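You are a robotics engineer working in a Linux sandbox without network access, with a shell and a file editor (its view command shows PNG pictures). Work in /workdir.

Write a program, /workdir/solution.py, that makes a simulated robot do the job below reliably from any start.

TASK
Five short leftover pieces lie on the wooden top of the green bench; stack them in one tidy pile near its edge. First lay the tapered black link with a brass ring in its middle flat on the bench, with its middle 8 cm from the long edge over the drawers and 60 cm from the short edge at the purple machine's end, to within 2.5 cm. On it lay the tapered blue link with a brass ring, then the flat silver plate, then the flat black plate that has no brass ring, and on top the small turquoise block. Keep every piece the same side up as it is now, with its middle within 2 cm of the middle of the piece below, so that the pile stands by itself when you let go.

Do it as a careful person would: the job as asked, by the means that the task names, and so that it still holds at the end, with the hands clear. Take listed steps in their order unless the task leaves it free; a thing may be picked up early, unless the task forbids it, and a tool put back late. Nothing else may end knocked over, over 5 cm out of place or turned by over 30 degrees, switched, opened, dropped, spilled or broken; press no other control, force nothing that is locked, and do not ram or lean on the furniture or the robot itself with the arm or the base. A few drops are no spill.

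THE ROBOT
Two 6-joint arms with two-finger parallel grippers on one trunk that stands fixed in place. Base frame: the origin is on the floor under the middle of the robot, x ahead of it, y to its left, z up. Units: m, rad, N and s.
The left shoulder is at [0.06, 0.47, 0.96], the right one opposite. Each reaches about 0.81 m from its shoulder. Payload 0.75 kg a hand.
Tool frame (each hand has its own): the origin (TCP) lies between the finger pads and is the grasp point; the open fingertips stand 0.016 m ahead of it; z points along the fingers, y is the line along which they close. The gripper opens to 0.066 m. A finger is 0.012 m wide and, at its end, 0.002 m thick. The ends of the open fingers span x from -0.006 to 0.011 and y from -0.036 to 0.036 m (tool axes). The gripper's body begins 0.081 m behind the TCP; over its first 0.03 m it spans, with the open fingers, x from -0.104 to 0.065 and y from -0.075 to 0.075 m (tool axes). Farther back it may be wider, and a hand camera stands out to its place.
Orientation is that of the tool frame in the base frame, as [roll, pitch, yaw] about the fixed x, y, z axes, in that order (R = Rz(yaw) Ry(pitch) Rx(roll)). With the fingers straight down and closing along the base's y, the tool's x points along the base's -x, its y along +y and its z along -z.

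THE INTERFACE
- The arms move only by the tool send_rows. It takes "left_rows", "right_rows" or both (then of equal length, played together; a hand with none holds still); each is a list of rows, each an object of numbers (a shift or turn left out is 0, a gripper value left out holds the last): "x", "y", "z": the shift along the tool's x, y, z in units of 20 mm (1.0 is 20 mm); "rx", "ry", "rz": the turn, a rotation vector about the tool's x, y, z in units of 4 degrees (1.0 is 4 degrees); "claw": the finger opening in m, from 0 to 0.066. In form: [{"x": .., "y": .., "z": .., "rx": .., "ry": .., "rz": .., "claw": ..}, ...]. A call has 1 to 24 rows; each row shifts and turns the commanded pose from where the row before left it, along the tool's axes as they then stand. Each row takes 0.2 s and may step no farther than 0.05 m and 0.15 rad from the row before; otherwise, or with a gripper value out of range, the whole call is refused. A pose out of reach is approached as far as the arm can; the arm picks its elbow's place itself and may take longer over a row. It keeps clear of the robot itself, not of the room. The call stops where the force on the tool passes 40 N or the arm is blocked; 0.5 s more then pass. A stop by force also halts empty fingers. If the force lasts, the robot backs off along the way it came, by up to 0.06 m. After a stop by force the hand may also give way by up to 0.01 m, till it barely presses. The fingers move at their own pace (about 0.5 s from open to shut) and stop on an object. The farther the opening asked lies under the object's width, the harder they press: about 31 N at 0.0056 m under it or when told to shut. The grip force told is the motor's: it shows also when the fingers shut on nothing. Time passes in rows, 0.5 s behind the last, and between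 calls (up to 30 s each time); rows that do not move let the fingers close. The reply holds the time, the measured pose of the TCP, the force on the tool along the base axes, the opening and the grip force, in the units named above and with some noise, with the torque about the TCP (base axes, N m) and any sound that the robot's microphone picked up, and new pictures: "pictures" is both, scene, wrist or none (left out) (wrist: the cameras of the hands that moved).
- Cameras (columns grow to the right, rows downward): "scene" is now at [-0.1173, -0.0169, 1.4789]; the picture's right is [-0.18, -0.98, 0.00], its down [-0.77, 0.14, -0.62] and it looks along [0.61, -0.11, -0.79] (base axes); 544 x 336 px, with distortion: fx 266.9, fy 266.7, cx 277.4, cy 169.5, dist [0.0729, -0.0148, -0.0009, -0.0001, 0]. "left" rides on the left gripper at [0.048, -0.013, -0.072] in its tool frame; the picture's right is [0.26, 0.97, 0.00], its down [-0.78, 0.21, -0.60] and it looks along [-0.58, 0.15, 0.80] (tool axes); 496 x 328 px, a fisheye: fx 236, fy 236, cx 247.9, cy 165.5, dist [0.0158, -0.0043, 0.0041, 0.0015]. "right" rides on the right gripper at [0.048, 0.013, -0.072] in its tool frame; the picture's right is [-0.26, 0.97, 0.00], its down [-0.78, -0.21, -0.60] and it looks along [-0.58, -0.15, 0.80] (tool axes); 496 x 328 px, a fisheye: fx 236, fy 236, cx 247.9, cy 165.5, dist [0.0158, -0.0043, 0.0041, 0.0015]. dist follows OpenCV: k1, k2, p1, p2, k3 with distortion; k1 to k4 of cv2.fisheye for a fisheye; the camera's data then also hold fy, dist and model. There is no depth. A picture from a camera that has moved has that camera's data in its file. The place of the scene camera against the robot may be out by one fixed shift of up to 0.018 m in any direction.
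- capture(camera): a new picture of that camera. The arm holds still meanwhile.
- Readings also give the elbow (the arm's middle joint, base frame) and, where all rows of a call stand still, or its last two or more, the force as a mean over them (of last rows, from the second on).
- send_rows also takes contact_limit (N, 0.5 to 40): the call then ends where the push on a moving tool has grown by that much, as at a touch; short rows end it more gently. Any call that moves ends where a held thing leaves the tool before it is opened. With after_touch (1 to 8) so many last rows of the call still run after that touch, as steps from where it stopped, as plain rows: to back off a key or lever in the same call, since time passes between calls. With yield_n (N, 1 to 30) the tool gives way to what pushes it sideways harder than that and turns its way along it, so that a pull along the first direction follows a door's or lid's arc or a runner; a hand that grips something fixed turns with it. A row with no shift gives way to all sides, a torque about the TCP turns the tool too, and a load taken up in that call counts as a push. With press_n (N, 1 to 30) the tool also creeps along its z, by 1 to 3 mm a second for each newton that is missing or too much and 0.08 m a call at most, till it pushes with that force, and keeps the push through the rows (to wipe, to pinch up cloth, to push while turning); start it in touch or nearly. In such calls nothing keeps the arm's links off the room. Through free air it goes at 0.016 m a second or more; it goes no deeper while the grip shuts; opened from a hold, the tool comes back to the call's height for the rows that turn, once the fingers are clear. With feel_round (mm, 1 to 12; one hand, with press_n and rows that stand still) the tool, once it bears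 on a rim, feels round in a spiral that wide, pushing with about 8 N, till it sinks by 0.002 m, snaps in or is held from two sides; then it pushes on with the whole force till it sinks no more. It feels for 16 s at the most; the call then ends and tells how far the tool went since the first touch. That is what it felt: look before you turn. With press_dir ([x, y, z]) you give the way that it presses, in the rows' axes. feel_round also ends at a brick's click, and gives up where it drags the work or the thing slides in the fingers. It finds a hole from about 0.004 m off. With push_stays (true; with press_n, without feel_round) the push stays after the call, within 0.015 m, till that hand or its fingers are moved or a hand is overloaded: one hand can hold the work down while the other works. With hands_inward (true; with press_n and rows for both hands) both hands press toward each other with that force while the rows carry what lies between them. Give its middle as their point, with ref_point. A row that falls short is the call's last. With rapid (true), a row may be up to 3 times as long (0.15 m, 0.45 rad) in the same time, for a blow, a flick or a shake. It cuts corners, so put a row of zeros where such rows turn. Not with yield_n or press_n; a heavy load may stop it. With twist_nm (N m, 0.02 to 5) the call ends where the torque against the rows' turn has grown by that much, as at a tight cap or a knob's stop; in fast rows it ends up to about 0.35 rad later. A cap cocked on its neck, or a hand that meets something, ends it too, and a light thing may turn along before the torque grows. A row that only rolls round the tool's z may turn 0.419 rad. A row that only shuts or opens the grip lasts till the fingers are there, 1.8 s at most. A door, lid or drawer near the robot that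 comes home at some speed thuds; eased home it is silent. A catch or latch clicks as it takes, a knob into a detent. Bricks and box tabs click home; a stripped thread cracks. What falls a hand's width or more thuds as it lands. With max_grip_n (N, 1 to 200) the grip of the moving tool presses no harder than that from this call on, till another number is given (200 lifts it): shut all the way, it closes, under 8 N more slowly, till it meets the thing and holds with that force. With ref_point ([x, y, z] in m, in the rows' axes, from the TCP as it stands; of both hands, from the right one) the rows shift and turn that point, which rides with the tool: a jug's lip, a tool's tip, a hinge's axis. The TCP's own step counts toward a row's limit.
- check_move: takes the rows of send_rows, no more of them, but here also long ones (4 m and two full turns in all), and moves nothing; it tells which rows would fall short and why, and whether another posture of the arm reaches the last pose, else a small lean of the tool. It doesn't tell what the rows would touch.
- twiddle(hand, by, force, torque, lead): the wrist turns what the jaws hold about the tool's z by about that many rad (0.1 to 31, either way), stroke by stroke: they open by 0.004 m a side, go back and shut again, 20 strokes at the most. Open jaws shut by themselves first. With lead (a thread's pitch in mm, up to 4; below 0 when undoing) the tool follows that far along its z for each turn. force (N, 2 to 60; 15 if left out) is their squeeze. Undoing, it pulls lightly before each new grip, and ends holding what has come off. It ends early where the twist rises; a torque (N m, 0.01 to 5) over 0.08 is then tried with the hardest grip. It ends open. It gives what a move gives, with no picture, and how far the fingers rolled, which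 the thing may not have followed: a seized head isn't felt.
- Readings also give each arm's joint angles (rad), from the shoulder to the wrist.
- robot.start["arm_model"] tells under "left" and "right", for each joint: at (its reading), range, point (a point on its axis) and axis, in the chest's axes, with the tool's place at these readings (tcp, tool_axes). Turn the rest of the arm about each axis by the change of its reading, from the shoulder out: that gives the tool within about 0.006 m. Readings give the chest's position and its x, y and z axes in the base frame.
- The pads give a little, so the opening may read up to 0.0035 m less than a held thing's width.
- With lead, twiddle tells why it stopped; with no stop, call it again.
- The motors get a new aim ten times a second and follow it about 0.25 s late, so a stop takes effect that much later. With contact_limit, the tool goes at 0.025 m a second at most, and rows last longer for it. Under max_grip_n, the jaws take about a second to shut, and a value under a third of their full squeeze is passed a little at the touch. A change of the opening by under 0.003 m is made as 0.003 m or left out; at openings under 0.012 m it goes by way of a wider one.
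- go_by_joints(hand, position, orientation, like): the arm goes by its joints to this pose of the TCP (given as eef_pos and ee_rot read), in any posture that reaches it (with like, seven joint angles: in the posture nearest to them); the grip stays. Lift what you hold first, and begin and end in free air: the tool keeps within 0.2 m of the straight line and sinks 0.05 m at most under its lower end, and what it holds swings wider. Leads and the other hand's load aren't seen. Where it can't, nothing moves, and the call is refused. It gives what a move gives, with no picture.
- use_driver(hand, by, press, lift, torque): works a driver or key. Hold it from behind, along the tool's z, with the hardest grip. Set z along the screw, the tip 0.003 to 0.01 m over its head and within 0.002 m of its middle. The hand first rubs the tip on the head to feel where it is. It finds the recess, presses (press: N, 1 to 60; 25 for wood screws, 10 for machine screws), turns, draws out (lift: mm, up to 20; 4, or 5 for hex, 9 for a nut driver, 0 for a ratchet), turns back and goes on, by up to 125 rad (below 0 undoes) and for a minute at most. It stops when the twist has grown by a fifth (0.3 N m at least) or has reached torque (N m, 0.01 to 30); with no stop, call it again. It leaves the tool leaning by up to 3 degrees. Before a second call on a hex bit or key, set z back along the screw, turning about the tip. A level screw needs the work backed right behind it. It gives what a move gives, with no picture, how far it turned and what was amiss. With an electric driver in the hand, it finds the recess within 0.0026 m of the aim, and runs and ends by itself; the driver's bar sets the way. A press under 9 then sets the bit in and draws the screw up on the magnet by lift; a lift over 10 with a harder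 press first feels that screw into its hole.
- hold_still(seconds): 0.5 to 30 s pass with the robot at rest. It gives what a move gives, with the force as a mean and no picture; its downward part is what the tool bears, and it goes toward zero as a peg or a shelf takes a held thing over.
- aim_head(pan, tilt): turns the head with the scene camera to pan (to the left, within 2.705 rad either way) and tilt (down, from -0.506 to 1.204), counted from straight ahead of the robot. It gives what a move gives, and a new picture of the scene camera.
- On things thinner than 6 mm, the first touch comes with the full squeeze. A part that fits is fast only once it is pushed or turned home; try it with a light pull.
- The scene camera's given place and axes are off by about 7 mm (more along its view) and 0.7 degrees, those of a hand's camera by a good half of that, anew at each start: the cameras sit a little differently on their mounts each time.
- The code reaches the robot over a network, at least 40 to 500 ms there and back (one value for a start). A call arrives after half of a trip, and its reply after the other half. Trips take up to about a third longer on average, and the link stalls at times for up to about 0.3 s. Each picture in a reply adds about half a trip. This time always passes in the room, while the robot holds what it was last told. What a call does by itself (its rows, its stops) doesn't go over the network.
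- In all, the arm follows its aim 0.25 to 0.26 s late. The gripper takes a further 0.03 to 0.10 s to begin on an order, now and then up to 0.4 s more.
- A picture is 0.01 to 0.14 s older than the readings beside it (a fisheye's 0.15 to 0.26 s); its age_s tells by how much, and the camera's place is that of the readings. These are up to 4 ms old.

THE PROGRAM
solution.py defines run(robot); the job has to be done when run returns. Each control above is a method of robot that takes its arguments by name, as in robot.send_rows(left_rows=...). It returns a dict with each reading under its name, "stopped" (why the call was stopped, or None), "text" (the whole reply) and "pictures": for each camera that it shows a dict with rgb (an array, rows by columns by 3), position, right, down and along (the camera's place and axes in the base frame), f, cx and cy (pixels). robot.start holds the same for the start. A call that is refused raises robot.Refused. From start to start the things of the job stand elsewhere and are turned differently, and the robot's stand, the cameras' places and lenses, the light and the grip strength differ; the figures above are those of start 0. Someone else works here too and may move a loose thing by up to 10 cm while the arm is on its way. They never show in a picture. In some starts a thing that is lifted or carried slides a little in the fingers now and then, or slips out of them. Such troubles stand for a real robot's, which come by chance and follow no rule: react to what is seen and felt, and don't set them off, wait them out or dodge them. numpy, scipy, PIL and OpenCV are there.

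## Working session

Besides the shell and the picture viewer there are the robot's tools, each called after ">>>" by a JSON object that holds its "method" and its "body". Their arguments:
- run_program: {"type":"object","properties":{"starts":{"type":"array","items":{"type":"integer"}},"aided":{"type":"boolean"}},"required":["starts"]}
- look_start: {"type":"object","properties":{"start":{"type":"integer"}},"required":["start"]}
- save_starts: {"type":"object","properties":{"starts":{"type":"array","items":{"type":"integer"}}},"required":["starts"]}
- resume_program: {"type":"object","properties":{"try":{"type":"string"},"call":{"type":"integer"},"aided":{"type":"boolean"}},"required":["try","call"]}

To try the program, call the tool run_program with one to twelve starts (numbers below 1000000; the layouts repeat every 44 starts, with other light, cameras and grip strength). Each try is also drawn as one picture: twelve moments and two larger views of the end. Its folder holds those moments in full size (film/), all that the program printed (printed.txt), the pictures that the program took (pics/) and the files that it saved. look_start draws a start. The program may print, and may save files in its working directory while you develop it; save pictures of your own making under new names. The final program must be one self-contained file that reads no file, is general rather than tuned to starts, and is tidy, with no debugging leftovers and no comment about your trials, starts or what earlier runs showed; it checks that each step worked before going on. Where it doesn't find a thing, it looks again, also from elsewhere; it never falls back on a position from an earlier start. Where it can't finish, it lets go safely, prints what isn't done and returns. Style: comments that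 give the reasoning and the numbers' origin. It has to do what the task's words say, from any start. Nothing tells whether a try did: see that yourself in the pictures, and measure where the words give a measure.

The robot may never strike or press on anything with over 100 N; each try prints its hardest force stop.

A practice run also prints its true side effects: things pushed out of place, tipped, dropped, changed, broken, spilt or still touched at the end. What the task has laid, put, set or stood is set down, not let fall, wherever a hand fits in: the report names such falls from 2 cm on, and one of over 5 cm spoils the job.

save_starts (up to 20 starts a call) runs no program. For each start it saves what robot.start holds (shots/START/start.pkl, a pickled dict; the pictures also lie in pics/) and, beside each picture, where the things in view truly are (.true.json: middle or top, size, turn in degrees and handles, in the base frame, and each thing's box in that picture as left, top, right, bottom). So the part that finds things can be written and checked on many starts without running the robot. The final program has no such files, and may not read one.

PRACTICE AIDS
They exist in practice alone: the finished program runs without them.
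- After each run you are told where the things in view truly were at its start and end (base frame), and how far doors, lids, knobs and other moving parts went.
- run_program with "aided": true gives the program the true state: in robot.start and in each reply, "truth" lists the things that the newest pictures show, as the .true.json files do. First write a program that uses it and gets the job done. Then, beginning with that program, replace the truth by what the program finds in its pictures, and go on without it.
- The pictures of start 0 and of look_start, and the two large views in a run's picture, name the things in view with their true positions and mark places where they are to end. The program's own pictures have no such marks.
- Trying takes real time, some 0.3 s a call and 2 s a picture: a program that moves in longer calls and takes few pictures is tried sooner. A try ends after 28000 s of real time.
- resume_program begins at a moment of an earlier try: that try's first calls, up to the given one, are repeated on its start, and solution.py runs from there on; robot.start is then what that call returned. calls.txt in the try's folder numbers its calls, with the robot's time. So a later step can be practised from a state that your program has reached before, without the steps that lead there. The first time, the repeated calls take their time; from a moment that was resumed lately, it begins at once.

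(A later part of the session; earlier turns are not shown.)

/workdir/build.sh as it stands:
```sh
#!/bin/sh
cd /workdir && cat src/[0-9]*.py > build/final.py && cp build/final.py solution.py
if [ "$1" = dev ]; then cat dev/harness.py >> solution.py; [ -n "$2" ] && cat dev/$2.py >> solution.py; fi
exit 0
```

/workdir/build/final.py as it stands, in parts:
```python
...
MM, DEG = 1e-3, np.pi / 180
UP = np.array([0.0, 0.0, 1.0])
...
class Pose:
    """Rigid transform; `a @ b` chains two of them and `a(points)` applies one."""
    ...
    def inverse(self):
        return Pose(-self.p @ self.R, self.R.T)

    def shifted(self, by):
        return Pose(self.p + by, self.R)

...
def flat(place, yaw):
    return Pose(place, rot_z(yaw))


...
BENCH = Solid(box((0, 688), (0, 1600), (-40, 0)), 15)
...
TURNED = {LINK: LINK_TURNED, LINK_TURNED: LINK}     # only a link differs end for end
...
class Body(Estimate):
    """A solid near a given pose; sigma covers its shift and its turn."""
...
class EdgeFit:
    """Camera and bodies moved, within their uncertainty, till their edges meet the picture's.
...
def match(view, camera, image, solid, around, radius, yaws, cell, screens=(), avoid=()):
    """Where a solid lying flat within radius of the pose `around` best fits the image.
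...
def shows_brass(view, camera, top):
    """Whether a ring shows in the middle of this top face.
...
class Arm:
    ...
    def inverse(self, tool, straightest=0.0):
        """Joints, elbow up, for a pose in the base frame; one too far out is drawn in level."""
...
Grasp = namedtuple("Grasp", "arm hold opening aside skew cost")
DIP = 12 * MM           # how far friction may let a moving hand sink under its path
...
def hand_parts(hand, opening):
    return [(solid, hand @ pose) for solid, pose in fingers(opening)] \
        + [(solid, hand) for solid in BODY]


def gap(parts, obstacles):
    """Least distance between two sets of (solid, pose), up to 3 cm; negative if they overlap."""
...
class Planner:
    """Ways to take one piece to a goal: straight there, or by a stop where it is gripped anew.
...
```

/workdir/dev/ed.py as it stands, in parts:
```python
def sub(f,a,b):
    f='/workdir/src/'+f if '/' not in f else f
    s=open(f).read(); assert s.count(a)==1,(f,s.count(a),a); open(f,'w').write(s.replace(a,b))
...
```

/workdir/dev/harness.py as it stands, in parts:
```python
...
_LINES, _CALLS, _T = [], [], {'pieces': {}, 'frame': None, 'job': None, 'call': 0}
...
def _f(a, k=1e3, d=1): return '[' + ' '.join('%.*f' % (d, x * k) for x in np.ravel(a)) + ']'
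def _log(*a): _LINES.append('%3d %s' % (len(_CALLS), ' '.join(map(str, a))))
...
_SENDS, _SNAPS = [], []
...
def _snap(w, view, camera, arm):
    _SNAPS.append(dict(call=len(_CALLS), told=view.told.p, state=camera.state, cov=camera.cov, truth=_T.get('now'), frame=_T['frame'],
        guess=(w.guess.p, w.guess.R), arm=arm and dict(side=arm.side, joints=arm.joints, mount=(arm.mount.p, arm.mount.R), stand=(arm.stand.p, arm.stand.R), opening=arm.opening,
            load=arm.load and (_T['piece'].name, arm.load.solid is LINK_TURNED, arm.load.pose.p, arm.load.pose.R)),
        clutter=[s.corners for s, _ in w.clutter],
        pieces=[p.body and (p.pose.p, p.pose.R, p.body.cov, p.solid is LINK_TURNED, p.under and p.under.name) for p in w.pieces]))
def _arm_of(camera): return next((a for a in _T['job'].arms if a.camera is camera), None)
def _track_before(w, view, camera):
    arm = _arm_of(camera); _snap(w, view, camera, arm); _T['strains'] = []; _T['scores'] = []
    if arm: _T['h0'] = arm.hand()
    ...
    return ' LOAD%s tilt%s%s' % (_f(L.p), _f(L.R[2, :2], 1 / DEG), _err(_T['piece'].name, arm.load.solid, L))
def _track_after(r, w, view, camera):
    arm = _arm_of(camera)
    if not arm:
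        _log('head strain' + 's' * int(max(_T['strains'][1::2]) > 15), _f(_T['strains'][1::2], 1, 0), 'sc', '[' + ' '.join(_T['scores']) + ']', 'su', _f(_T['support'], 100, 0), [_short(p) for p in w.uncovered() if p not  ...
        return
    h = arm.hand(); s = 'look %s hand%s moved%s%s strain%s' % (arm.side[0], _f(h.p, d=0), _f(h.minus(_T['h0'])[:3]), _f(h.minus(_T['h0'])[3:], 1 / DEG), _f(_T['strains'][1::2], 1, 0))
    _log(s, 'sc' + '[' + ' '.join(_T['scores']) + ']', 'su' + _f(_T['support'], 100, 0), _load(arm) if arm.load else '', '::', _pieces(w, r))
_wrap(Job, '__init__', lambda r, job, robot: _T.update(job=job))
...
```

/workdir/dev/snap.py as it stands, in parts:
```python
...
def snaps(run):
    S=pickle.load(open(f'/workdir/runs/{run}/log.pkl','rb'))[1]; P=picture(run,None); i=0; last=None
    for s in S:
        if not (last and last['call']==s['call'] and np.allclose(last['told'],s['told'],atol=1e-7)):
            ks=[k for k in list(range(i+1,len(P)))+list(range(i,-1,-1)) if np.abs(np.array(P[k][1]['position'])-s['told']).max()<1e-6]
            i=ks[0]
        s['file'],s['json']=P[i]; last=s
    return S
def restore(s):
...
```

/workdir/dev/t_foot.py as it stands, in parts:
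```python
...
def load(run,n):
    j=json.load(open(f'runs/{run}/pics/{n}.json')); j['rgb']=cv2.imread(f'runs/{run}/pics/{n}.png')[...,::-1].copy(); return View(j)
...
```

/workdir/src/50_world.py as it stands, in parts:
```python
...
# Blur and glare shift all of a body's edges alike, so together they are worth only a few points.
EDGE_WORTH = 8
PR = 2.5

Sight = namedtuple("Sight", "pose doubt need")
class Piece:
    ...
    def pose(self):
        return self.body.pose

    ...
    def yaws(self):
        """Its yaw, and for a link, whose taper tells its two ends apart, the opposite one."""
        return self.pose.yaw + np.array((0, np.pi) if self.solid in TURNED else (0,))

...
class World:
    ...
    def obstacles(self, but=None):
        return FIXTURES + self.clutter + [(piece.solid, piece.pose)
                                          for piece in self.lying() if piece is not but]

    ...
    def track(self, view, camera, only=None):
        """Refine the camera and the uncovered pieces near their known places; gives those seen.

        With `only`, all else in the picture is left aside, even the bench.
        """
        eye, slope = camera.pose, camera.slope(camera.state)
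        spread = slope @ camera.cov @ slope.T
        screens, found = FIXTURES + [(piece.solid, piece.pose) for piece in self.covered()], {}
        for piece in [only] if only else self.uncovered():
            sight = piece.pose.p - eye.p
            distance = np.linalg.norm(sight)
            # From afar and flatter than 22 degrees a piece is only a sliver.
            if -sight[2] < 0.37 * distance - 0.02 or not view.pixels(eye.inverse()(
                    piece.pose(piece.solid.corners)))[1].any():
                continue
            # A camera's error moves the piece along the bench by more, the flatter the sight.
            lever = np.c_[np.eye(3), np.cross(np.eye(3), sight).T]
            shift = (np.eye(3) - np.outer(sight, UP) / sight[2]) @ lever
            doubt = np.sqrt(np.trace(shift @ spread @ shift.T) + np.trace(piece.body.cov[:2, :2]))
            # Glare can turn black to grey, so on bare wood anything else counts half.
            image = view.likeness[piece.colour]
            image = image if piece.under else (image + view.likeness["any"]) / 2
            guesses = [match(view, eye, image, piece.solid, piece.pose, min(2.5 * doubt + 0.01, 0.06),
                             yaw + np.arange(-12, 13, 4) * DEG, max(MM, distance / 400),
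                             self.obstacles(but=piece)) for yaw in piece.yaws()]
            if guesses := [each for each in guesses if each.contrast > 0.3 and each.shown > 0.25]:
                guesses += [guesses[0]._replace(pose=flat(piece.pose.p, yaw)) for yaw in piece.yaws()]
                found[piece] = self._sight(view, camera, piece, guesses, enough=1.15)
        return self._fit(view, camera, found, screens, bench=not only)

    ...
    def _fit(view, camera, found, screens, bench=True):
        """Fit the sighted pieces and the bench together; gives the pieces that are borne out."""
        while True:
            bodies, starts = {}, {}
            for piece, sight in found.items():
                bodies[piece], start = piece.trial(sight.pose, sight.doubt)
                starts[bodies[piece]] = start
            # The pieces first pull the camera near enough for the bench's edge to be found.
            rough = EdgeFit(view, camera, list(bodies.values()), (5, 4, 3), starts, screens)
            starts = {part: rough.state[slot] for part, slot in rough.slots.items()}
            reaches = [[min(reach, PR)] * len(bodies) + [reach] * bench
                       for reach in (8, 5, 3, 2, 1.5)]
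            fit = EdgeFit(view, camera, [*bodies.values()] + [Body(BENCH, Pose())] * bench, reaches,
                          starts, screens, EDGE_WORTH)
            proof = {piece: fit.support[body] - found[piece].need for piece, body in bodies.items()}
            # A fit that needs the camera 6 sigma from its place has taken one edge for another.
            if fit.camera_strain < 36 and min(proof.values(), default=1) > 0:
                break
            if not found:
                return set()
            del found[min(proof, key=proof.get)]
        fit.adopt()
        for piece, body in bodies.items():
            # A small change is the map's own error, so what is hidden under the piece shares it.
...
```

```bash
cd /workdir && cat src/70_job.py
```

```text
# ---------------------------------------------------------------- the job

class Job:
    def __init__(self, robot):
        self.world = World(robot)
        self.arms = [Arm(robot, side) for side in ("left", "right")]

    def prepare(self):
        for arm in self.arms:
            arm.park(rise=0.05)
            arm.calibrate()
        views = self.world.find_bench()
        for arm in self.arms:
            arm.stand = self.world.stand(self.world.head.state)
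        self.survey(views)

    def survey(self, views=()):
        """Find all pieces with the head; look for missing ones from over the bench, by hand."""
        self.world.survey(views)
        for along in (0.6, 0.85, 0.35, 0.73, 0.48):       # the fingers hide a part of each view
            if not self.world.missing():
                return
            # From 18 cm up the hand's camera takes in 25 cm each way, and sees behind the pile.
            hand = Pose((0.1, along, 0.18), FINGERS_DOWN)
            arm = min(self.arms, key=lambda arm: (arm.stand @ Pose(arm.shoulder)).apart(hand))
            arm.grip(WIDE_OPEN)
            arm.reach_out(hand)
            view = self.picture(arm)
            self.world.review(view, arm.camera, set(), flat((0.17, along, 0), 0), 0.25)
            for piece in self.world.missing():
                if piece.body:
                    self.world.find_fallen(view, arm.camera, piece)
            arm.park(rise=0)

    def picture(self, arm):
        """A hand picture, with the held piece found in it and, like the fingers, ruled out."""
        view = arm.picture()
        view.cover(fingers(arm.opening), arm.mount)
        if arm.load:
            self.gauge_load(arm, view)
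            view.cover([(arm.load.solid, arm.load.pose)], arm.mount)
        return view

    def look(self, arm, piece=None):
        """Bring the hand's and the pieces' places up to date; insist on seeing the given piece."""
        view, camera = self.picture(arm), arm.camera
        doubled = camera.state, 4 * camera.cov
        if piece in self.world.track(view, camera) | {None}:
            return view
        # Something else in the picture may have misled the fit, or the hand is farther off.
        camera.state, camera.cov = doubled
        if self.world.track(view, camera, only=piece):
            return view
        camera.loosen(ARM_ERROR)
        piece.sure = False
        if not arm.load:
            self.world.find_fallen(view, arm.camera, piece)
        raise Setback(f"the {piece.name} isn't where it was")

    @staticmethod
    def gauge_load(arm, view):
        """Find how the piece sits in the fingers now: it may have slid or swung between them."""
        load, camera = arm.load, Body(None, arm.mount)
        load.loosen([4 * MM, 0.5 * MM, 3 * MM, 1 * DEG, 4 * DEG, 1 * DEG])
        fits = [EdgeFit(view, camera, [load], (8, 6, 4, 3, 2, 1.5))]
        if fits[0].support[load] < 0.7:
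            fits += [EdgeFit(view, camera, [load], (12, 8, 6, 4, 3, 2, 1.5),
                             {load: load.state + (x * MM, 0, z * MM, 0, swing * DEG, 0)})
                     for x, z, swing in box((-8, 0, 8), (0, 5), (-12, 0, 12))]
        fit = max(fits, key=lambda fit: fit.merit)
        if fit.support[load] > 0.4:
            fit.adopt()

    def approach(self, planner, grasp, height):
        """Bring the open fingers to this height over the grasp, looking on the way.

        The first look is from high enough for any error of the arm, the second from close by.
        """
        arm, piece = grasp.arm, planner.piece
        arm.grip(grasp.opening)
        arm.reach_out(planner.hover(grasp))
        self.look(arm, piece)
        if not np.isfinite(strain(arm, planner.grip_pose(grasp))):
            raise Setback(f"the {piece.name} is out of this grip's reach")
        arm.settle(backed(planner.grip_pose(grasp), height + 12 * MM), 4 * MM)
        self.look(arm, piece)
        arm.settle(backed(planner.grip_pose(grasp), height))

    def slide(self, planner, press, shift):
        """Draw the piece along the bench under the fingertips, which grip better than wood."""
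        arm = press.arm
        self.approach(planner, press, 10 * MM)
        arm.touch_down(planner.grip_pose(press))
        # Aiming 12 mm too low presses with about 10 N, and keeps some of it through any dip.
        pressed = arm.hand().shifted(-12 * MM * UP)
        arm.follow([pressed.shifted(shift * share) for share in np.linspace(0, 1, 12)], learn=False)
        planner.piece.lay(planner.piece.pose.shifted(shift), doubt=12 * MM)
        arm.line(backed(arm.hand(), 0.05), step=7 * MM, learn=False)
        self.look(arm)

    def pick(self, planner, grasp):
        """Grip the piece and lift it; gives the grasp as it has turned out."""
        arm, piece = grasp.arm, planner.piece
        self.approach(planner, grasp, piece.solid.size[2] + 3 * MM)
        arm.line(planner.grip_pose(grasp), step=4 * MM)
        self.look(arm, piece)
        arm.settle(planner.grip_pose(grasp))
        miss = (piece.pose.inverse() @ arm.hand()).p - grasp.hold.p - grasp.aside
        if np.linalg.norm(miss[:2]) > 6 * MM or miss[2] > 0.3 * piece.solid.size[2]:
            raise Setback(f"the fingers didn't get round the {piece.name}")
        arm.grip(0.0)
        if arm.opening < piece.solid.size[1] - 10 * MM:
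            raise Setback(f"the fingers missed the {piece.name}")
        # The fingers centre the piece, and square it unless their opening tells otherwise.
        skew = grasp.skew if arm.opening > piece.solid.size[1] + 2 * MM else 0
        held = arm.hand().inverse() @ piece.pose @ flat((0, 0, 0), (grasp.skew - skew) * DEG)
        held.p[1] = 0
        arm.load = Body(piece.solid, held, [2 * MM] * 3 + [(10 if grasp.skew else 2) * DEG] * 3)
        piece.body, piece.under = None, None
        arm.line(arm.hand().shifted(CARRY * UP), step=6 * MM)
        return grasp._replace(skew=skew)

    @staticmethod
    def held(grasp):
        """The grasp with the hold as last seen, and the held piece's place."""
        arm = grasp.arm
        if not arm.holding:
            raise Setback("the piece has slipped out")
        load = arm.hand() @ arm.load.pose
        return grasp._replace(hold=arm.load.pose.inverse()), flat(load.p, load.yaw)

    def sight_pile(self, planner, grasp, view, place, under):
        """Carry the piece to beside the pile, till its top shows past the piece and the fingers."""
        def cost(aside):
            hand = aside.shifted(CARRY * UP) @ grasp.hold
            shown = len(contour(view, hand @ grasp.arm.mount, under.solid, under.pose)[0])
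            return strain(grasp.arm, hand) + 30 * (1 - shown / len(under.solid.points)) \
                + 20 * aside.apart(place) + 3 * planner.hazard(aside)

        asides = [place @ Pose((x * MM, y * MM, 0)) for x in (-60, -30, 0, 30, 60)
                  for y in (-55, -40, 0, 40, 55) if x or y]
        for _ in range(3):
            start = self.held(grasp)[1].shifted(-CARRY * UP)
            aside = cheapest([(cost(aside), aside) for aside in asides],
                             lambda aside: 0 if planner.route(grasp, start, aside) else np.inf)[1]
            self.carry(planner, grasp, aside)
            with suppress(Setback):
                self.look(grasp.arm, under)
                return aside
            asides = [other for other in asides if other.apart(aside) > 45 * MM]
        raise Setback(f"the {under.name} doesn't show on the pile")

    def carry(self, planner, grasp, place):
        """Take the held piece to the carrying height over a place."""
        grasp, start = self.held(grasp)
        hands = planner.safest_route(grasp, start.shifted(-CARRY * UP), place) if place else None
        if not hands:
            raise Setback(f"no clear way for the {planner.piece.name}")
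        grasp.arm.settle(hands[0], 6 * MM)
        grasp.arm.follow(hands[1:])

    def bring(self, grasp, place, height, within=1.5 * MM):
        """Settle the held piece at this height over a place nearby."""
        grasp.arm.settle(place.shifted(height * UP) @ self.held(grasp)[0].hold, within)

    def put(self, planner, grasp):
        """Carry the held piece to the next place on its way and set it down."""
        arm, piece = grasp.arm, planner.piece
        view = self.look(arm)
        grasp, start = self.held(grasp)
        place = planner.onward(grasp, start.shifted(-CARRY * UP))[1]
        if place and place.p[2] > MM:
            under = self.world.support_at(place.p)
            aside = self.sight_pile(planner, grasp, view, place, under)
            place = flat(under.top.p, place.yaw + wrap(under.pose.yaw - place.yaw, np.pi))
            # Gain the full height before crossing over the pile.
            self.bring(grasp, aside, CARRY, 5 * MM)
            self.bring(grasp, place, CARRY, 5 * MM)
            self.picture(arm)
        else:
            self.carry(planner, grasp, place)
            self.look(arm)
        # The piece may slide to the last, so check it as it stands, before letting go.
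        for _ in range(3):
            self.bring(grasp, place, 12 * MM)
            arm.touch_down(place @ self.held(grasp)[0].hold)
            self.picture(arm)
            standing = self.held(grasp)[1]
            if standing.apart(place) < 5 * MM and abs(standing.p[2] - place.p[2]) < 9 * MM:
                break
            arm.line(arm.hand().shifted(20 * MM * UP), step=5 * MM)
        else:
            raise Setback(f"the {piece.name} doesn't come to rest at its place")
        self.release(arm, piece, grasp.opening)
        self.look(arm)

    def release(self, arm, piece, opening):
        """Open, note where the piece is left, and rise clear of it."""
        if arm.load:
            left = arm.hand() @ arm.load.pose
            # One that has slipped out lies up to 3 cm from where the hand has stopped.
            piece.lay(left, self.world.support_at(left.p), (5 if arm.holding else 25) * MM)
        arm.load = None
        arm.grip(opening)
        arm.line(backed(arm.hand(), 0.05), step=7 * MM)

    def move(self, piece, goal):
        """Take a piece to its goal or a step towards it; False if there is no way to.

        A piece with no room for the fingers, or one that they keep missing, is first slid clear.
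        """
        planner = Planner(self.world, self.arms, piece, goal)
        if goal and not planner.ends:
            return False
        grasp, shift = planner.choose(), None
        if not grasp or planner.cramped(grasp) or len(piece.failures()) % 3 == 2:
            grasp, shift = planner.slide() or (grasp, None)
        if not grasp:
            return False
        arm, attempt = grasp.arm, planner.grip_pose(grasp)
        piece.attempts.append((arm, attempt))
        try:
            if shift is None:
                grasp = self.pick(planner, grasp)
                self.put(planner, grasp)
                piece.attempts.pop()
            else:
                self.slide(planner, grasp, shift)
        except Setback as trouble:
            print("Setback:", trouble)
            self.recover(piece, grasp)
        arm.park()
        return True

    def recover(self, piece, grasp):
        """Leave the hand empty and over the things, with a held piece set down at a free place."""
        arm = grasp.arm
        with suppress(Setback):
            if arm.holding:
                self.put(Planner(self.world, self.arms, piece, None), grasp)
                return
        with suppress(Setback):
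            if arm.holding:
                arm.touch_down(arm.hand())
        carried = arm.load is not None
        self.release(arm, piece, grasp.opening)
        if carried:
            self.world.find_fallen(self.picture(arm), arm.camera, piece)

    def placed(self, level):
        """Whether the piece for this level of the pile lies there, with its middle and its ends."""
        piece, under = self.world.pieces[level], self.world.pieces[level - 1] if level else None
        if piece in self.world.missing() or piece.under is not under:
            return False
        place = under.pose if under else GOAL
        off = max(piece.pose.apart(place), 40 * MM * abs(wrap(piece.pose.yaw - place.yaw, np.pi)))
        # About half the task's tolerance leaves room for the cameras' errors.  A covered piece has
        # passed that test, and is known only by way of the top one, up to 1 cm off.
        return off < (22 if self.world.upon(piece) else 12) * MM

    def step(self):
        """Make the next move; False once the pile stands."""
        world = self.world
        level = next((level for level in range(len(ORDER)) if not self.placed(level)), None)
        if level is None:
            return False
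        piece = world.pieces[level]
        if piece in world.missing():
            raise Setback(f"the {piece.name} can't be found")
        goal = world.pieces[level - 1].top if level else GOAL
        if piece in world.uncovered() and self.move(piece, goal):
            return True
        # Something is in the way: put aside the loose piece nearest to this one or to the pile.
        distances = {other: min(other.pose.apart(piece.pose), other.pose.apart(goal))
                     for other in world.uncovered() if other in world.pieces[level + 1:]}
        for other in sorted(distances, key=distances.get):
            if distances[other] < 0.13 and self.move(other, None):      # a link and a finger long
                return True
        raise Setback(f"there is no way to bring the {piece.name} to the pile")


def run(robot):
    job = Job(robot)
    try:
        job.prepare()
        # Five moves do it, ten if each needs a stop; the rest is for setbacks.
        for _ in range(25):
            if not job.step():
                break
            job.survey()
    except (Setback, robot.Refused) as trouble:
        print("Stopped:", trouble)
    undone = [piece.name + " (upside down)" * piece.flipped
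              for level, piece in enumerate(job.world.pieces)
              if piece.flipped or not job.placed(level)]
    print("Not in place: " + ", ".join(undone) if undone else "The pile stands.")
```

```bash
cd /workdir && export PYTHONPATH=$PYTHONPATH:dev && python - <<'EOF'
from ed import sub
h='dev/harness.py'
sub(h,"def _track_before(w, view, camera):\n    arm = _arm_of(camera); _snap(w, view, camera, arm); _T['strains'] = []; _T['scores'] = []",
      "def _track_before(w, view, camera, only=None):\n    arm = _arm_of(camera); _snap(w, view, camera, arm); _T['strains'] = []; _T['scores'] = []\n    if only: _SNAPS[-1]['only'] = only.name; _log('RETRY', only.name)")
sub(h,"def _track_after(r, w, view, camera):","def _track_after(r, w, view, camera, only=None):")
sub(h,"'s' * int(max(_T['strains'][1::2]) > 15), _f(_T['strains'][1::2], 1, 0)","'s' * int(_T['strains'][-1] > 15), _f(_T['strains'][-1:], 1, 0)")
sub(h,"_f(_T['strains'][1::2], 1, 0))\n    _log(s,","_f(_T['strains'][-1:], 1, 0))\n    _log(s,")
w='src/50_world.py'
sub(w,"EDGE_WORTH = 8\nPR = 2.5\n","EDGE_WORTH = 8\n")
sub(w,"""            # The pieces first pull the camera near enough for the bench's edge to be found.
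            rough = EdgeFit(view, camera, list(bodies.values()), (5, 4, 3), starts, screens)
            starts = {part: rough.state[slot] for part, slot in rough.slots.items()}
            reaches = [[min(reach, PR)] * len(bodies) + [reach] * bench
                       for reach in (8, 5, 3, 2, 1.5)]
            fit = EdgeFit(view, camera, [*bodies.values()] + [Body(BENCH, Pose())] * bench, reaches,
                          starts, screens, EDGE_WORTH)
""","""            # The pieces first pull the camera near enough for the bench's edge to be found.
            rough = EdgeFit(view, camera, list(bodies.values()), (5, 4, 3), starts, screens)
            starts = {part: rough.state[slot] for part, slot in rough.slots.items()}
            # They then keep to a short reach, lest they take a neighbour's edges for their own.
            reaches = [[min(reach, 2.5)] * len(bodies) + [reach] * bench
                       for reach in (8, 5, 3, 2, 1.5)]
            fit = EdgeFit(view, camera, [*bodies.values()] + [Body(BENCH, Pose())] * bench, reaches,
                          starts, screens, EDGE_WORTH)
""")
sub(w,"""            guesses = [match(view, eye, image, piece.solid, piece.pose, min(2.5 * doubt + 0.01, 0.06),
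                             yaw + np.arange(-12, 13, 4) * DEG, max(MM, distance / 400),
                             self.obstacles(but=piece)) for yaw in piece.yaws()]
            if guesses := [each for each in guesses if each.contrast > 0.3 and each.shown > 0.25]:
                guesses += [guesses[0]._replace(pose=flat(piece.pose.p, yaw)) for yaw in piece.yaws()]
""","""            radius, cell = min(2.5 * doubt + 0.01, 0.06), max(MM, distance / 400)
            guesses = [match(view, eye, image, piece.solid, piece.pose, radius,
                             yaw + np.arange(-12, 13, 4) * DEG, cell, self.obstacles(but=piece))
                       for yaw in piece.yaws()]
            if guesses := [each for each in guesses if each.contrast > 0.3 and each.shown > 0.25]:
                guesses += [guesses[0]._replace(pose=flat(piece.pose.p, yaw))
                            for yaw in piece.yaws()]
""")
sub(w,"""            if best.contrast > 0.5 and best.shown > 0.7 \\
                    and shows_brass(view, camera.pose, copy.top) == (copy.solid in TURNED) \\
                    and self._fit(view, camera, {copy: Sight(best.pose, 0, 1.55 - best.contrast)}, screens):
""","""            sight = Sight(best.pose, 0, 1.55 - best.contrast)
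            if best.contrast > 0.5 and best.shown > 0.7 \\
                    and shows_brass(view, camera.pose, copy.top) == (copy.solid in TURNED) \\
                    and self._fit(view, camera, {copy: sight}, screens):
""")
EOF
./build.sh && awk 'length>100' build/final.py; cat dev/t_want.py; cat dev/brief.sh; ls runs | tail -30
```

```text
# replay the insisting looks (target = nearest uncovered piece that is truly at its place)
from snap import *
import final,os,time
cv2.setNumThreads(1)
for k,x in os.environ.items():
    if k.startswith("SET_"): setattr(final,k[4:],eval(x))
LAST={}; f0=EdgeFit.adopt
def ad(self): LAST['fit']=self; f0(self)
EdgeFit.adopt=ad
O=[]
for run in sys.argv[2:]:
    done=set(); L=[l.split(None,1) for l in open(f'/workdir/runs/{run}/log.txt') if l[:3].strip().isdigit()]
    want={}; cur=None
    for c,l in L:
        if l.startswith(('PICK','SLIDE')): cur=' '.join(l.split(']')[-2 if 0 else 0].split()[1:3]) if l.startswith('PICK') else None
        elif l.startswith(('PUT','SETBACK')): cur=None
        elif l.startswith('carried to') and not l.split(']')[0].endswith(' 0'): want[int(c)+1]='pile'
        elif l.startswith('look') and cur: want[int(c)]=cur
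    for s in snaps(run):
        if s['call'] in done or 'fallen' in s or s['call'] not in want or not s['arm']: continue
        done.add(s['call']); w,v,cam,arm=restore(s)
        p=min(w.uncovered(),key=lambda p:p.pose.apart(GOAL)) if want[s['call']]=='pile' else next(p for p in w.pieces if p.name==want[s['call']])
        if not p.body: continue
        pre=err(s,p.name,p.solid,p.pose); known=cam.state,4*cam.cov; how=1
        if p not in w.track(v,cam):
            cam.state,cam.cov=known; how=2 if w.track(v,cam,p) else 0
        e=err(s,p.name,p.solid,p.pose); le=err(s,arm.name,arm.load.solid,arm.hand()@arm.load.pose) if arm.load else None
        O.append(dict(run=run,call=s['call'],name=p.name,pile=want[s['call']]=='pile',pre=pre,how=how,su=how and LAST['fit'].support[p.body],e=e,rel=None if le is None or e is None else le-e))
pickle.dump(O,open(sys.argv[1],'wb'))
#!/bin/sh
# usage: brief.sh RUN [N lines]
grep "PICK\|INJECTED\|FALLEN\|SLIDE\|SETBACK\|STRAY\|MISSING\|STOPPED\|TEXT\|REFUSED\|Traceback\|Error\|head strains" /workdir/runs/$1/log.txt | cut -c1-${3:-130} | head -${2:-30}
014_start47
014_start60
015_start55
015_start56
015_start57
015_start62
016_start100
016_start101
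016_start102
016_start104
016_start106
016_start107
016_start88
016_start89
016_start91
016_start96
016_start97
016_start99
017_start102
017_start104
017_start134
017_start136
017_start137
017_start138
017_start139
017_start142
017_start147
017_start149
017_start89
017_start97
```

```bash
cd /workdir && grep -n -B12 -A6 "SETBACK" runs/017_start137/log.txt | cut -c1-260; echo ------; grep -n -B10 -A10 "SETBACK" runs/017_start138/log.txt | cut -c1-260
```

```text
68-113 PICK silver plate right lean 12 skew 0 aside 4 q [0.60 0.88 0.83 0.14 1.28 2.15]
69-114   grip 60 -> 59.9 hand [-112.4 -200.6 234.2]
70-120 look r hand[158 350 99] moved[-2.5 2.7 -1.0][-0.3 0.2 0.6] strain[0] sc[97/100] su[100 71]  :: silp[165 365 0] 90 err[-1.9 -0.4 0.0] -0.1
71-121   settle n1 first [-1 1 2] miss [-1.2 0.9 1.5] lag [-5 12 -7 2]
72-122 look r hand[159 358 45] moved[-0.2 0.6 0.3][0.0 -0.1 0.0] strain[0] sc[96/100] su[100 45]  :: silp[165 364 0] 90 err[-1.8 -1.0 0.0] -0.1
73-123   settle n1 first [-0 -0 -1] miss [-0.2 -0.2 -0.9] lag [-5 12 -5 -3]
74-125 look r hand[161 360 19] moved[0.0 0.3 0.0][0.0 -0.1 0.0] strain[0] sc[88/100] su[100 30]  :: silp[165 364 0] 90 err[-1.7 -1.4 0.0] -0.1
75-131   settle n6 first [-0 -1 -3] miss [0.4 -0.9 -2.8] lag [-5 8 -6 10]
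76-132   grip 0 -> 39.6 hand [162.2 359.7 16.3]
77-133 PUT skew 0
78-134   load su [100] state [-0.4 0.2 0.1] [-0.4 0.4 0.3] open 39.6  LOAD[163.9 362.7 30.7] tilt[0.4 -0.2] err[-2.1 -0.4 0.7] -0.5
79-134 look r hand[164 359 47] moved[0.0 -0.0 -0.0][-0.0 -0.0 -0.0] strain[0] sc[] su[45]  LOAD[164.0 362.6 30.7] tilt[0.4 -0.2] err[-2.0 -0.4 0.7] -0.5 :: 
80:134 SETBACK in carry no clear way for the silver plate
81-134 PUT skew 0
82-135   load su [100] state [-0.3 0.3 -0.0] [-0.7 0.2 0.2] open 39.6  LOAD[164.3 362.6 31.7] tilt[0.4 -0.6] err[-1.7 -0.4 0.7] -0.5
83-135 look r hand[164 359 48] moved[0.0 0.0 -0.0][0.0 -0.0 0.0] strain[0] sc[] su[40]  LOAD[164.4 362.6 31.7] tilt[0.4 -0.6] err[-1.7 -0.4 0.7] -0.4 :: 
84:135 SETBACK in carry no clear way for the silver plate
85-150   touch miss [0.1 -3.8 -28.9] F [22.2, 13.9, -1.0]
86-151   grip 60 -> 59.6 hand [164.5 354.3 21.3]
87-153 FALLEN silver plate sure sc 93/100 85/100 76/100 69/100 60/100 53/100 46/100 39/100 tilt [0.0 0.0] silp[164 359 0] 88 err[-1.9 0.3 -0.0] -0.0
88-159 head strain [0] sc [87/100 87/100 90/100 73/100] su [99 100 96 100 92] []
89-159 SURVEY blal[79 594 -0] 92 err[-2.5 0.3 -0.0] -0.2 | blul[79 593 16] 91^ err[-1.3 1.3 -0.2] 0.4 | silp[164 360 0] 88 err[-1.7 1.0 0.0] 0.3 | blap[180 797 0] -0 err[-0.8 1.6 0.0] -0.1 | turb[197 667 0] 90 err[-1.8 0.6 0.0] -0.4  clutter 1
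90-159 SLIDE[-12.5 21.7 0.0] silver plate right lean 12 skew 0 aside 0 q [0.69 0.83 0.89 -0.18 1.23 -2.37]
------
115-181   load su [100] state [-1.6 0.0 4.4] [0.2 -2.1 0.2] open 39.5  LOAD[91.6 599.1 43.0] tilt[-0.1 -0.5] err[-5.4 0.1 0.0] 0.2 TILT1
116-182   grip 60 -> 60.5 hand [91.6 602.3 68.6]
117-184 look l hand[92 615 123] moved[1.1 0.1 -0.7][0.1 0.1 0.0] strain[0] sc[95/100 87/100] su[98 94 74]  :: blap[93 600 42] 90^ err[-4.1 0.6 -0.0] 0.2 | turb[266 593 0] 90 err[-1.6 2.1 0.0] 0.3
118-191 head strain [0] sc [70/100 76/100] su [94 100 87] []
119-191 SURVEY blal[85 598 0] 90 err[-4.5 -0.8 0.0] 0.3 | blul[88 598 16] 91^ err[-3.8 0.1 -0.2] -0.0 | silp[91 599 32] 90^ err[-3.7 1.0 0.1] -0.0 | blap[94 600 42] 90^ err[-3.1 0.9 0.1] 0.2 | turb[266 593 0] 90 err[-1.7 1.5 0.0] 0.3  clutter 2
120-191 PICK turquoise block left lean -45 skew 20 aside 0 q [-0.44 1.08 0.64 -0.66 0.94 1.07]
121-192   grip 66 -> 66.0 hand [-128.0 1200.5 232.3]
122-196 look l hand[236 682 89] moved[1.9 6.0 -3.0][-0.3 0.6 0.3] strain[2 1] sc[61/90 58/100] su[90 86]  :: turb[266 592 0] 91 err[-2.2 0.7 0.0] 0.6
123-198   settle n2 first [-1 1 -5] miss [1.4 -1.2 3.5] lag [-2 2 3 -10]
124-199 look l hand[254 627 59] moved[0.3 -0.2 -0.4][0.1 -0.0 -0.1] strain[0] sc[69/100] su[85 100]  :: turb[266 592 0] 90 err[-2.4 1.0 0.0] 0.3
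125:205 SETBACK in settle the left hand is held up
126-206   grip 66 -> 66.0 hand [258.0 617.5 48.5]
127-212 head strain [0] sc [70/100 76/100] su [96 100 85] []
128-212 SURVEY blal[86 598 0] 90 err[-4.0 -0.7 0.0] 0.3 | blul[89 598 16] 91^ err[-3.3 0.2 -0.2] -0.0 | silp[92 599 32] 90^ err[-3.2 1.2 0.1] -0.0 | blap[94 600 42] 90^ err[-2.6 1.0 0.1] 0.2 | turb[266 592 0] 90 err[-2.0 0.8 0.0] 0.3  clutter 2
129-212 PICK turquoise block left lean 40 skew 20 aside 0 q [-0.47 1.13 0.49 -0.52 1.05 -2.20]
130-213   grip 66 -> 66.0 hand [-128.5 1203.5 229.1]
131-218 look l hand[243 655 104] moved[0.9 -4.0 3.8][-0.2 -0.8 0.3] strain[19 1] sc[52/75 97/100] su[86 92]  :: turb[266 592 0] 91 err[-1.7 1.5 0.0] 0.5
132-219   settle n1 first [0 -1 -0] miss [0.2 -0.5 -0.2] lag [-2 11 -9 4]
133-220 look l hand[255 624 54] moved[0.4 -0.1 0.2][-0.4 0.5 0.5] strain[3] sc[27/50 96/100] su[83 75]  :: turb[266 592 0] 91 err[-2.2 1.3 0.0] 0.8
134-221   settle n1 first [-0 1 1] miss [-0.5 1.1 0.6] lag [-2 6 -6 4]
135-223 look l hand[264 596 18] moved[0.3 -0.2 -0.2][0.0 0.1 -0.0] strain[0] sc[89/7 93/100] su[86 0]  :: turb[265 593 0] 91 err[-2.6 1.5 0.0] 0.9
```

```bash
cd /workdir && sed -n 88,125p runs/017_start137/log.txt | cut -c1-250; grep -c . runs/017_start137/log.txt; sed -n 1,12p runs/017_start137/log.txt | cut -c1-400; ls runs/017_start137 runs/017_start137/pics | head -70
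```

```text
159 head strain [0] sc [87/100 87/100 90/100 73/100] su [99 100 96 100 92] []
159 SURVEY blal[79 594 -0] 92 err[-2.5 0.3 -0.0] -0.2 | blul[79 593 16] 91^ err[-1.3 1.3 -0.2] 0.4 | silp[164 360 0] 88 err[-1.7 1.0 0.0] 0.3 | blap[180 797 0] -0 err[-0.8 1.6 0.0] -0.1 | turb[197 667 0] 90 err[-1.8 0.6 0.0] -0.4  clutter 1
159 SLIDE[-12.5 21.7 0.0] silver plate right lean 12 skew 0 aside 0 q [0.69 0.83 0.89 -0.18 1.23 -2.37]
160   grip 16 -> 16.3 hand [-113.7 -194.9 237.6]
165 look r hand[145 358 107] moved[3.3 -3.1 0.2][0.1 0.1 -0.4] strain[0] sc[70/26 96/100 67/38 89/100] su[87 100 100 98 86]  :: blul[79 593 16] 91^ err[-1.5 1.2 -0.2] 0.1 | silp[164 360 0] 88 err[-2.5 1.3 0.0] -0.0 | blap[180 797 0] 0 err[-0.9 1.8 0.
167   settle n2 first [-1 1 4] miss [0.4 -0.6 0.3] lag [4 8 -1 -7]
168 look r hand[156 360 49] moved[0.1 0.7 0.5][0.1 -0.2 0.1] strain[1] sc[74/57 96/77 47/-0] su[91 100 90]  :: blul[79 593 16] 91^ err[-1.2 1.1 -0.2] 0.1 | silp[164 360 -0] 88 err[-2.4 0.5 -0.0] -0.1
169   settle n1 first [-1 1 1] miss [-0.6 0.5 0.9] lag [4 8 -1 -5]
172   touch miss [0.9 0.7 -0.4] F [1.6, 2.4, 9.5]
175 look r hand[141 377 72] moved[-0.1 -0.5 -0.1][-0.1 0.1 -0.1] strain[1] sc[83/29 96/96 18/2 95/69] su[91 100 97 83]  :: blul[78 593 16] 91^ err[-1.7 0.9 -0.2] 0.1 | silp[155 377 -0] 87 err[-2.6 -0.2 -0.0] -0.5 | turb[197 667 0] 89 err[-1.6 1.2 0.0
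181 head strain [0] sc [87/100 89/100 90/100 73/100] su [99 100 95 100 91] []
181 SURVEY blal[78 594 -0] 92 err[-2.6 0.1 -0.0] -0.2 | blul[79 593 16] 91^ err[-1.5 1.1 -0.2] 0.3 | silp[156 377 0] 88 err[-2.2 -0.2 0.0] -0.4 | blap[180 797 0] 0 err[-0.9 1.7 0.0] 0.0 | turb[197 667 -0] 90 err[-1.9 1.0 -0.0] -0.5  clutter 1
181 SLIDE[-12.5 21.7 0.0] silver plate right lean 40 skew 0 aside 0 q [0.88 0.68 1.32 -0.79 0.80 -1.77]
182   grip 16 -> 16.3 hand [-112.1 -196.4 233.3]
187 look r hand[78 379 105] moved[0.6 0.5 2.2][0.3 -0.2 0.0] strain[1] sc[83/71 95/100 81/100 90/100] su[100 87 97 97 40]  :: blul[78 592 16] 91^ err[-1.5 0.2 -0.2] 0.3 | silp[155 377 0] 88 err[-2.6 0.0 0.0] -0.3 | blap[179 797 0] 0 err[-1.6 2.2 0.0]
188   settle n1 first [-3 1 -1] miss [-3.0 0.5 -0.7] lag [0 -0 2 -5]
189 look r hand[125 379 47] moved[-0.2 0.4 -0.1][-0.1 -0.0 0.0] strain[0] sc[75/95 95/87 91/60] su[100 91 98 5]  :: blul[79 592 16] 91^ err[-1.3 -0.5 -0.3] -0.2 | silp[156 376 0] 88 err[-2.2 -0.8 0.0] -0.5 | turb[198 668 0] 89 err[-1.1 2.1 0.0] -0.9
190   settle n1 first [0 -1 -0] miss [0.3 -0.9 -0.3] lag [0 -2 3 -5]
193   touch miss [4.0 4.1 -0.5] F [-10.6, -12.6, -0.1]
196 look r hand[98 404 74] moved[-0.2 -0.2 0.3][0.1 -0.0 -0.2] strain[1] sc[76/54 95/100 75/100 88/100] su[100 88 100 99 60]  :: blul[78 592 16] 91^ err[-1.7 0.0 -0.3] 0.0 | silp[151 399 -0] 87 err[-2.4 -0.1 -0.0] 0.1 | blap[179 797 0] 0 err[-1.7 2.3
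202 head strain [0] sc [87/100 89/100 91/100 73/100] su [100 100 94 100 91] []
202 SURVEY blal[78 594 -0] 92 err[-2.7 -0.5 -0.0] -0.2 | blul[78 592 16] 91^ err[-1.5 0.5 -0.3] 0.2 | silp[151 399 0] 87 err[-1.9 0.1 0.0] 0.2 | blap[180 797 0] 0 err[-1.4 1.8 0.0] 0.2 | turb[197 667 -0] 89 err[-2.1 1.1 -0.0] -1.0  clutter 1
202 PICK silver plate right lean -45 skew 0 aside 4 q [0.49 0.74 1.29 0.87 0.84 -1.53]
203   grip 60 -> 59.6 hand [-111.4 -199.1 238.5]
207 look r hand[136 309 94] moved[-5.0 -0.6 -4.0][-0.4 -0.3 1.0] strain[3] sc[80/100] su[100 40]  :: silp[152 400 0] 88 err[-1.5 0.6 0.0] 0.5
209   settle n2 first [-2 -1 -5] miss [-0.9 -0.1 0.1] lag [1 -3 1 -5]
210 look r hand[145 366 43] moved[-0.4 0.6 -1.5][0.1 0.1 0.2] strain[1] sc[77/100] su[99 22]  :: silp[151 399 0] 88 err[-2.2 0.4 0.0] 0.7
211   settle n1 first [0 -0 0] miss [0.2 -0.0 0.4] lag [1 -5 4 -5]
213 look r hand[147 390 17] moved[-0.2 0.1 0.0][-0.1 0.1 0.1] strain[1] sc[51/99] su[83 64]  :: silp[150 399 0] 88 err[-2.7 -0.1 0.0] 0.9
214   settle n1 first [-0 1 0] miss [-0.3 0.8 0.2] lag [2 -2 -0 -7]
215   grip 0 -> 39.6 hand [145.2 390.5 18.5]
216 PUT skew 0
217   load su [81] state [-0.5 0.8 -0.6] [-0.8 -0.4 0.0] open 39.6  LOAD[145.5 398.7 30.3] tilt[-0.3 0.6] err[-3.4 0.7 0.3] 1.8 TILT1
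217 look r hand[146 390 48] moved[0.0 -0.1 -0.2][-0.1 -0.0 0.2] strain[0] sc[] su[74]  LOAD[145.5 398.5 30.1] tilt[-0.3 0.6] err[-3.4 0.5 0.1] 2.0 TILT1 :: 
218   settle n1 first [-2 -0 -1] miss [-1.8 -0.4 -0.7] lag [2 -2 -0 -7]
219   carried to [135 534 32] 91
220   load su [89] state [-0.2 0.4 -0.1] [-0.1 0.4 0.4] open 39.6  LOAD[133.9 534.7 58.3] tilt[-0.8 -0.5] err[-4.1 -0.3 -2.7] 0.6
220 look r hand[134 527 80] moved[0.4 0.7 3.2][0.5 -0.2 -0.2] strain[2] sc[75/99] su[99 48]  LOAD[134.4 535.5 61.6] tilt[-0.3 -0.7] err[-3.7 0.5 0.6] 0.4 :: blul[77 593 16] 91^ err[-2.7 1.1 -0.3] 0.1
188
  1 TEXT left joints allow a turn about the tool's z of: [3.316, -2.618] None
  5   grip 66 -> 65.9 hand [228.8 699.6 1125.2]
  6 mount left [-9.9 4.1 -0.5]
  7 TEXT right joints allow a turn about the tool's z of: [3.491, -2.443] None
 11   grip 66 -> 65.9 hand [229.2 -700.6 1126.3]
 12 mount right [1.5 -0.6 -9.2]
 15 head strain [0] sc [] su [91] []
 15 SURVEY blal[133 541 0] 90 err[-1.4 1.1 0.0] -0.2 | blul[61 727 0] 90 err[-1.9 2.4 0.0] -0.0 | silp[186 365 0] 90 err[0.0 0.1 0.0] 0.1 | blap[181 797 0] 0 err[0.3 2.4 0.0] 0.4 | turb[198 667 -0] 92 err[-1.4 1.4 -0.0] 1.8  clutter 1
 15 PICK black link left lean 22 skew 0 aside 0 q [-0.66 0.92 0.78 -0.32 1.21 -2.16]
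 16   grip 56 -> 55.9 hand [-118.3 1185.3 224.1]
 22 look l hand[138 593 95] moved[3.7 13.4 -2.5][3.0 0.5 3.2] strain[4] sc[88/84 91/100 87/98 90/37] su[100 99 100 76 55]  :: blal[134 541 -0] 90 err[-0.2 0.9 -0.0] -0.1 | blul[62 727 0] 90 err[-1.2 2.1 0.0] 0.1 | blap[181 797 0] -0 err[-0.2 2.4 0.0] -0.3 | turb[194 668 0] 91 err[-4.5 1.7 0.0] 0.9
 23   settle n1 first [1 1 -1] miss [0.7 1.2 -1.2] lag [0 8 -5 2]
runs/017_start137:
calls.txt
film
film.png
log.pkl
log.txt
pics
printed.txt
solution.py

runs/017_start137/pics:
000_left.json
000_left.png
000_right.json
000_right.png
000_scene.json
000_scene.png
007_left.json
007_left.png
015_right.json
015_right.png
016_scene.json
016_scene.png
017_scene.json
017_scene.png
018_scene.json
018_scene.png
028_left.json
028_left.png
031_left.json
031_left.png
035_left.json
035_left.png
040_left.json
040_left.png
043_left.json
043_left.png
053_left.json
053_left.png
057_left.json
057_left.png
065_scene.json
065_scene.png
072_left.json
072_left.png
075_left.json
075_left.png
079_left.json
079_left.png
083_left.json
083_left.png
087_left.json
087_left.png
091_left.json
091_left.png
102_left.json
102_left.png
106_left.json
106_left.png
115_scene.json
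115_scene.png
122_right.json
122_right.png
125_right.json
125_right.png
133_right.json
133_right.png
140_scene.json
140_scene.png
148_right.json
```

```bash
cd /workdir && cat dev/snap.py; ls dev
```

```text
import pickle,glob,json; from dbg import *
np.set_printoptions(precision=1,suppress=True,linewidth=200)
class Fake: start=pickle.load(open('/workdir/shots/0/start.pkl','rb'))
_P={}
def picture(run,told):
    if run not in _P: _P[run]=[(f,json.load(open(f))) for f in sorted(glob.glob(f'/workdir/runs/{run}/pics/*.json')) if 'true' not in f]
    return _P[run]
def snaps(run):
    S=pickle.load(open(f'/workdir/runs/{run}/log.pkl','rb'))[1]; P=picture(run,None); i=0; last=None
    for s in S:
        if not (last and last['call']==s['call'] and np.allclose(last['told'],s['told'],atol=1e-7)):
            ks=[k for k in list(range(i+1,len(P)))+list(range(i,-1,-1)) if np.abs(np.array(P[k][1]['position'])-s['told']).max()<1e-6]
            i=ks[0]
        s['file'],s['json']=P[i]; last=s
    return S
def restore(s):
    j=dict(s['json']); j['rgb']=cv2.imread(s['file'][:-4]+'png')[...,::-1].copy(); v=View(j)
    w=World(None); w.guess=Pose(*s['guess']); w.told=v.told; names={p.name:p for p in w.pieces}
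    for p,r in zip(w.pieces,s['pieces']):
        if r:
            p.solid=LINK_TURNED if r[3] else p.solid; p.body=Body(p.solid,Pose(r[0],r[1])); p.body.cov=r[2]; p.under=names.get(r[4]); p.sure=True
    w.clutter=[(Solid(c*1e3,8),Pose()) for c in s.get('clutter',[])]
    arm=None; cam=w.head
    if s['arm']:
        a=s['arm']; arm=Arm(Fake,a['side']); arm.joints=a['joints']; arm.mount=Pose(*a['mount']); arm.stand=Pose(*a['stand']); arm.opening=a['opening']; cam=arm.camera
        v.cover(fingers(arm.opening),arm.mount)
        if a['load']:
            n,t,p,R=a['load']; arm.load=Body(LINK_TURNED if t else names[n].solid,Pose(p,R)); arm.name=n; v.cover([(arm.load.solid,arm.load.pose)],arm.mount)
    cam.state,cam.cov=s['state'],s['cov']
    return w,v,cam,arm
KIND={'black link':'rocker link','blue link':'rocker link','silver plate':'brake adapter','black plate':'brake adapter','turquoise block':'hose block'}
def err(s,name,solid,pose):
    c=[np.array(t['centre'])-s['frame'] for t in s['truth'] or [] if t['name']==KIND[name]]
    if not c: return None
    mid=pose((0,0,solid.size[2]/2)); d=min((mid-t for t in c),key=np.linalg.norm)
    return d*1e3 if np.linalg.norm(d)<.1 else None
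if __name__=='__main__':
    ims=[]
    for a in sys.argv[1:]:
        run,c=a.split(':'); s=[s for s in snaps(run) if s['call']==int(c)][0]; w,v,cam,arm=restore(s); p0=cam.pose
        seen=w.track(v,cam); print(a,[p.name for p in seen],cam.pose.minus(p0)*[1e3,1e3,1e3,57,57,57])
        th=[(p.solid,p.pose) for p in w.lying()]
        ims.append(drawfit(v,cam.pose,[(p.solid,p.pose) for p in seen]+[(BENCH,Pose())],1.6,FIXTURES+th))
    while len(ims)%2: ims.append(ims[0]*0)
    cv2.imwrite('pics/a.png',np.vstack([np.hstack(ims[i:i+2]) for i in range(0,len(ims),2)])[...,::-1])
a1.py
a10.py
a11.py
a12.py
a13.py
a2.py
a3.py
a4.py
a5.py
a6.py
a7.py
a7.txt
a8.py
a9.py
a_drift.py
a_lag.py
a_lag2.py
boxes.txt
brief.sh
calls.py
dbg.py
drops.py
ed.py
exp2.py
exp3.py
exp4.py
explib.py
geo.py
geo0.py
gt.pkl
harness.py
like.py
look.py
old
sends.py
show.py
snap.py
src_013
src_016
src_017
t_a.py
t_b.py
t_c.py
t_cmp.py
t_d.py
t_diff.py
t_e.py
t_f.py
t_fall.py
t_foot.py
t_g.py
t_h.py
t_map.py
t_one.py
t_over.py
t_pile.py
t_plan.py
t_search.py
t_seq.py
t_track.py
t_transit.py
t_vis.py
t_want.py
t_want2.py
truth.py
unused.py
vis0.py
zoom.py
```

```bash
cd /workdir && export PYTHONPATH=$PYTHONPATH:dev && cat dev/t_plan.py && cat > /tmp/t1.py <<'EOF'
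from snap import *
s=[s for s in snaps('017_start137') if s['call']==134][0]; w,v,cam,arm=restore(s)
p=w.pieces[2]; p.body=None
pl=Planner(w,[arm],p,w.pieces[1].top)
g=Grasp(arm,arm.load.pose.inverse(),.06,np.zeros(3),0,0)
hand=arm.hand().shifted(-DIP*UP); load=hand@g.hold.inverse()
parts=[(p.solid,load)]+hand_parts(hand,.04)
for i,o in enumerate(pl.obstacles):
    gs=[gap([x],[o])*1e3 for x in parts]
    if min(gs)<25: print(i,o[0].corners.min(0)*1e3,o[0].corners.max(0)*1e3,np.array(gs))
EOF
python /tmp/t1.py
```

```text
import pickle,time; from dbg import *; from truth import layout
np.set_printoptions(precision=2,suppress=True,linewidth=170)
class Fake:
    def __init__(s,n): s.start=pickle.load(open(f'/workdir/shots/{n}/start.pkl','rb'))
def setup(n):
    L=layout(n); job=Job(Fake(n))
    for a in job.arms: a.stand=Pose((-L['front'],-L['end'],-.9)); a.joints=a.parked
    for p in job.world.pieces: p.lay(flat((L[p.name][0]-L['front'],L[p.name][1]-L['end'],0),L[p.name][2])); p.sure=True
    return job,L
def desc(g,pose):
    R=(pose@g.hold).R; q=g.arm.joints_for(pose@g.hold)
    return "%s l%d s%d a%d e%.2f"%(g.arm.side[0],round(np.arcsin(R[2,0])/DEG),g.skew,round(np.linalg.norm(g.aside)*1e3),q[2])
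def simulate(job,out,gaps=None):
    def move(piece,goal):
        t=time.time(); pl=Planner(job.world,job.arms,piece,goal); g=pl.choose()
        if goal and not pl.ends: out.append('NOROOM'); return False
        if not g or pl.cramped(g):
            s=pl.slide()
            if s:
                out.append('SLIDE %s r%.0f %s %s'%(piece.name,pl.room()*1e3,g and round(pl.crowding(g,piece.pose,True),1),(s[1][:2]*1e3).round())); piece.lay(piece.pose.shifted(s[1])); piece.sure=True; return True
        if not g: out.append(f'{piece.name}:NONE({time.time()-t:.0f}s)'); return False
        c,place=pl.onward(g,piece.pose); d=desc(g,piece.pose)
        tag='' if goal and place.apart(goal)<1e-3 else ' STOP(%.2f,%.2f)'%tuple(place.p[:2])
        out.append(f'{piece.name[:3]}{piece.name.split()[1][0]} {d}{tag} k{pl.crowding(g,piece.pose,True):.0f}/{pl.crowding(g,place):.0f}'.replace(' s0','').replace(' a0','').replace(' k0/0','')+(f' {time.time()-t:.0f}s' if time.time()-t>10 else ''))
        if gaps is not None: gaps(job,pl,g,place)
        piece.body=None; piece.lay(place,job.world.support_at(place.p)); piece.sure=True; return True
    job.move=move
    try:
        for _ in range(12):
            if not job.step(): return True
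    except Setback as e: out.append('FAIL '+str(e))
if __name__=='__main__':
  for n in map(int,sys.argv[1:]):
    job,L=setup(n); out=[]; simulate(job,out)
    print(n,'f%.2f e%.2f'%(L['front'],L['end']),' | '.join(out),flush=True)
0 [210.  70.   0.] [310. 470.  20.] [25.6 16.7 30.  30.  30.  30.  30.  30.  30. ]
1 [232. 150.   0.] [288. 462.  68.] [30.  20.9 19.8 30.  30.  30.  30.  30.  30. ]
2 [212. 190.   0.] [305. 240.  75.] [30.  30.  30.  30.  30.  30.  30.  23.5 30. ]
```

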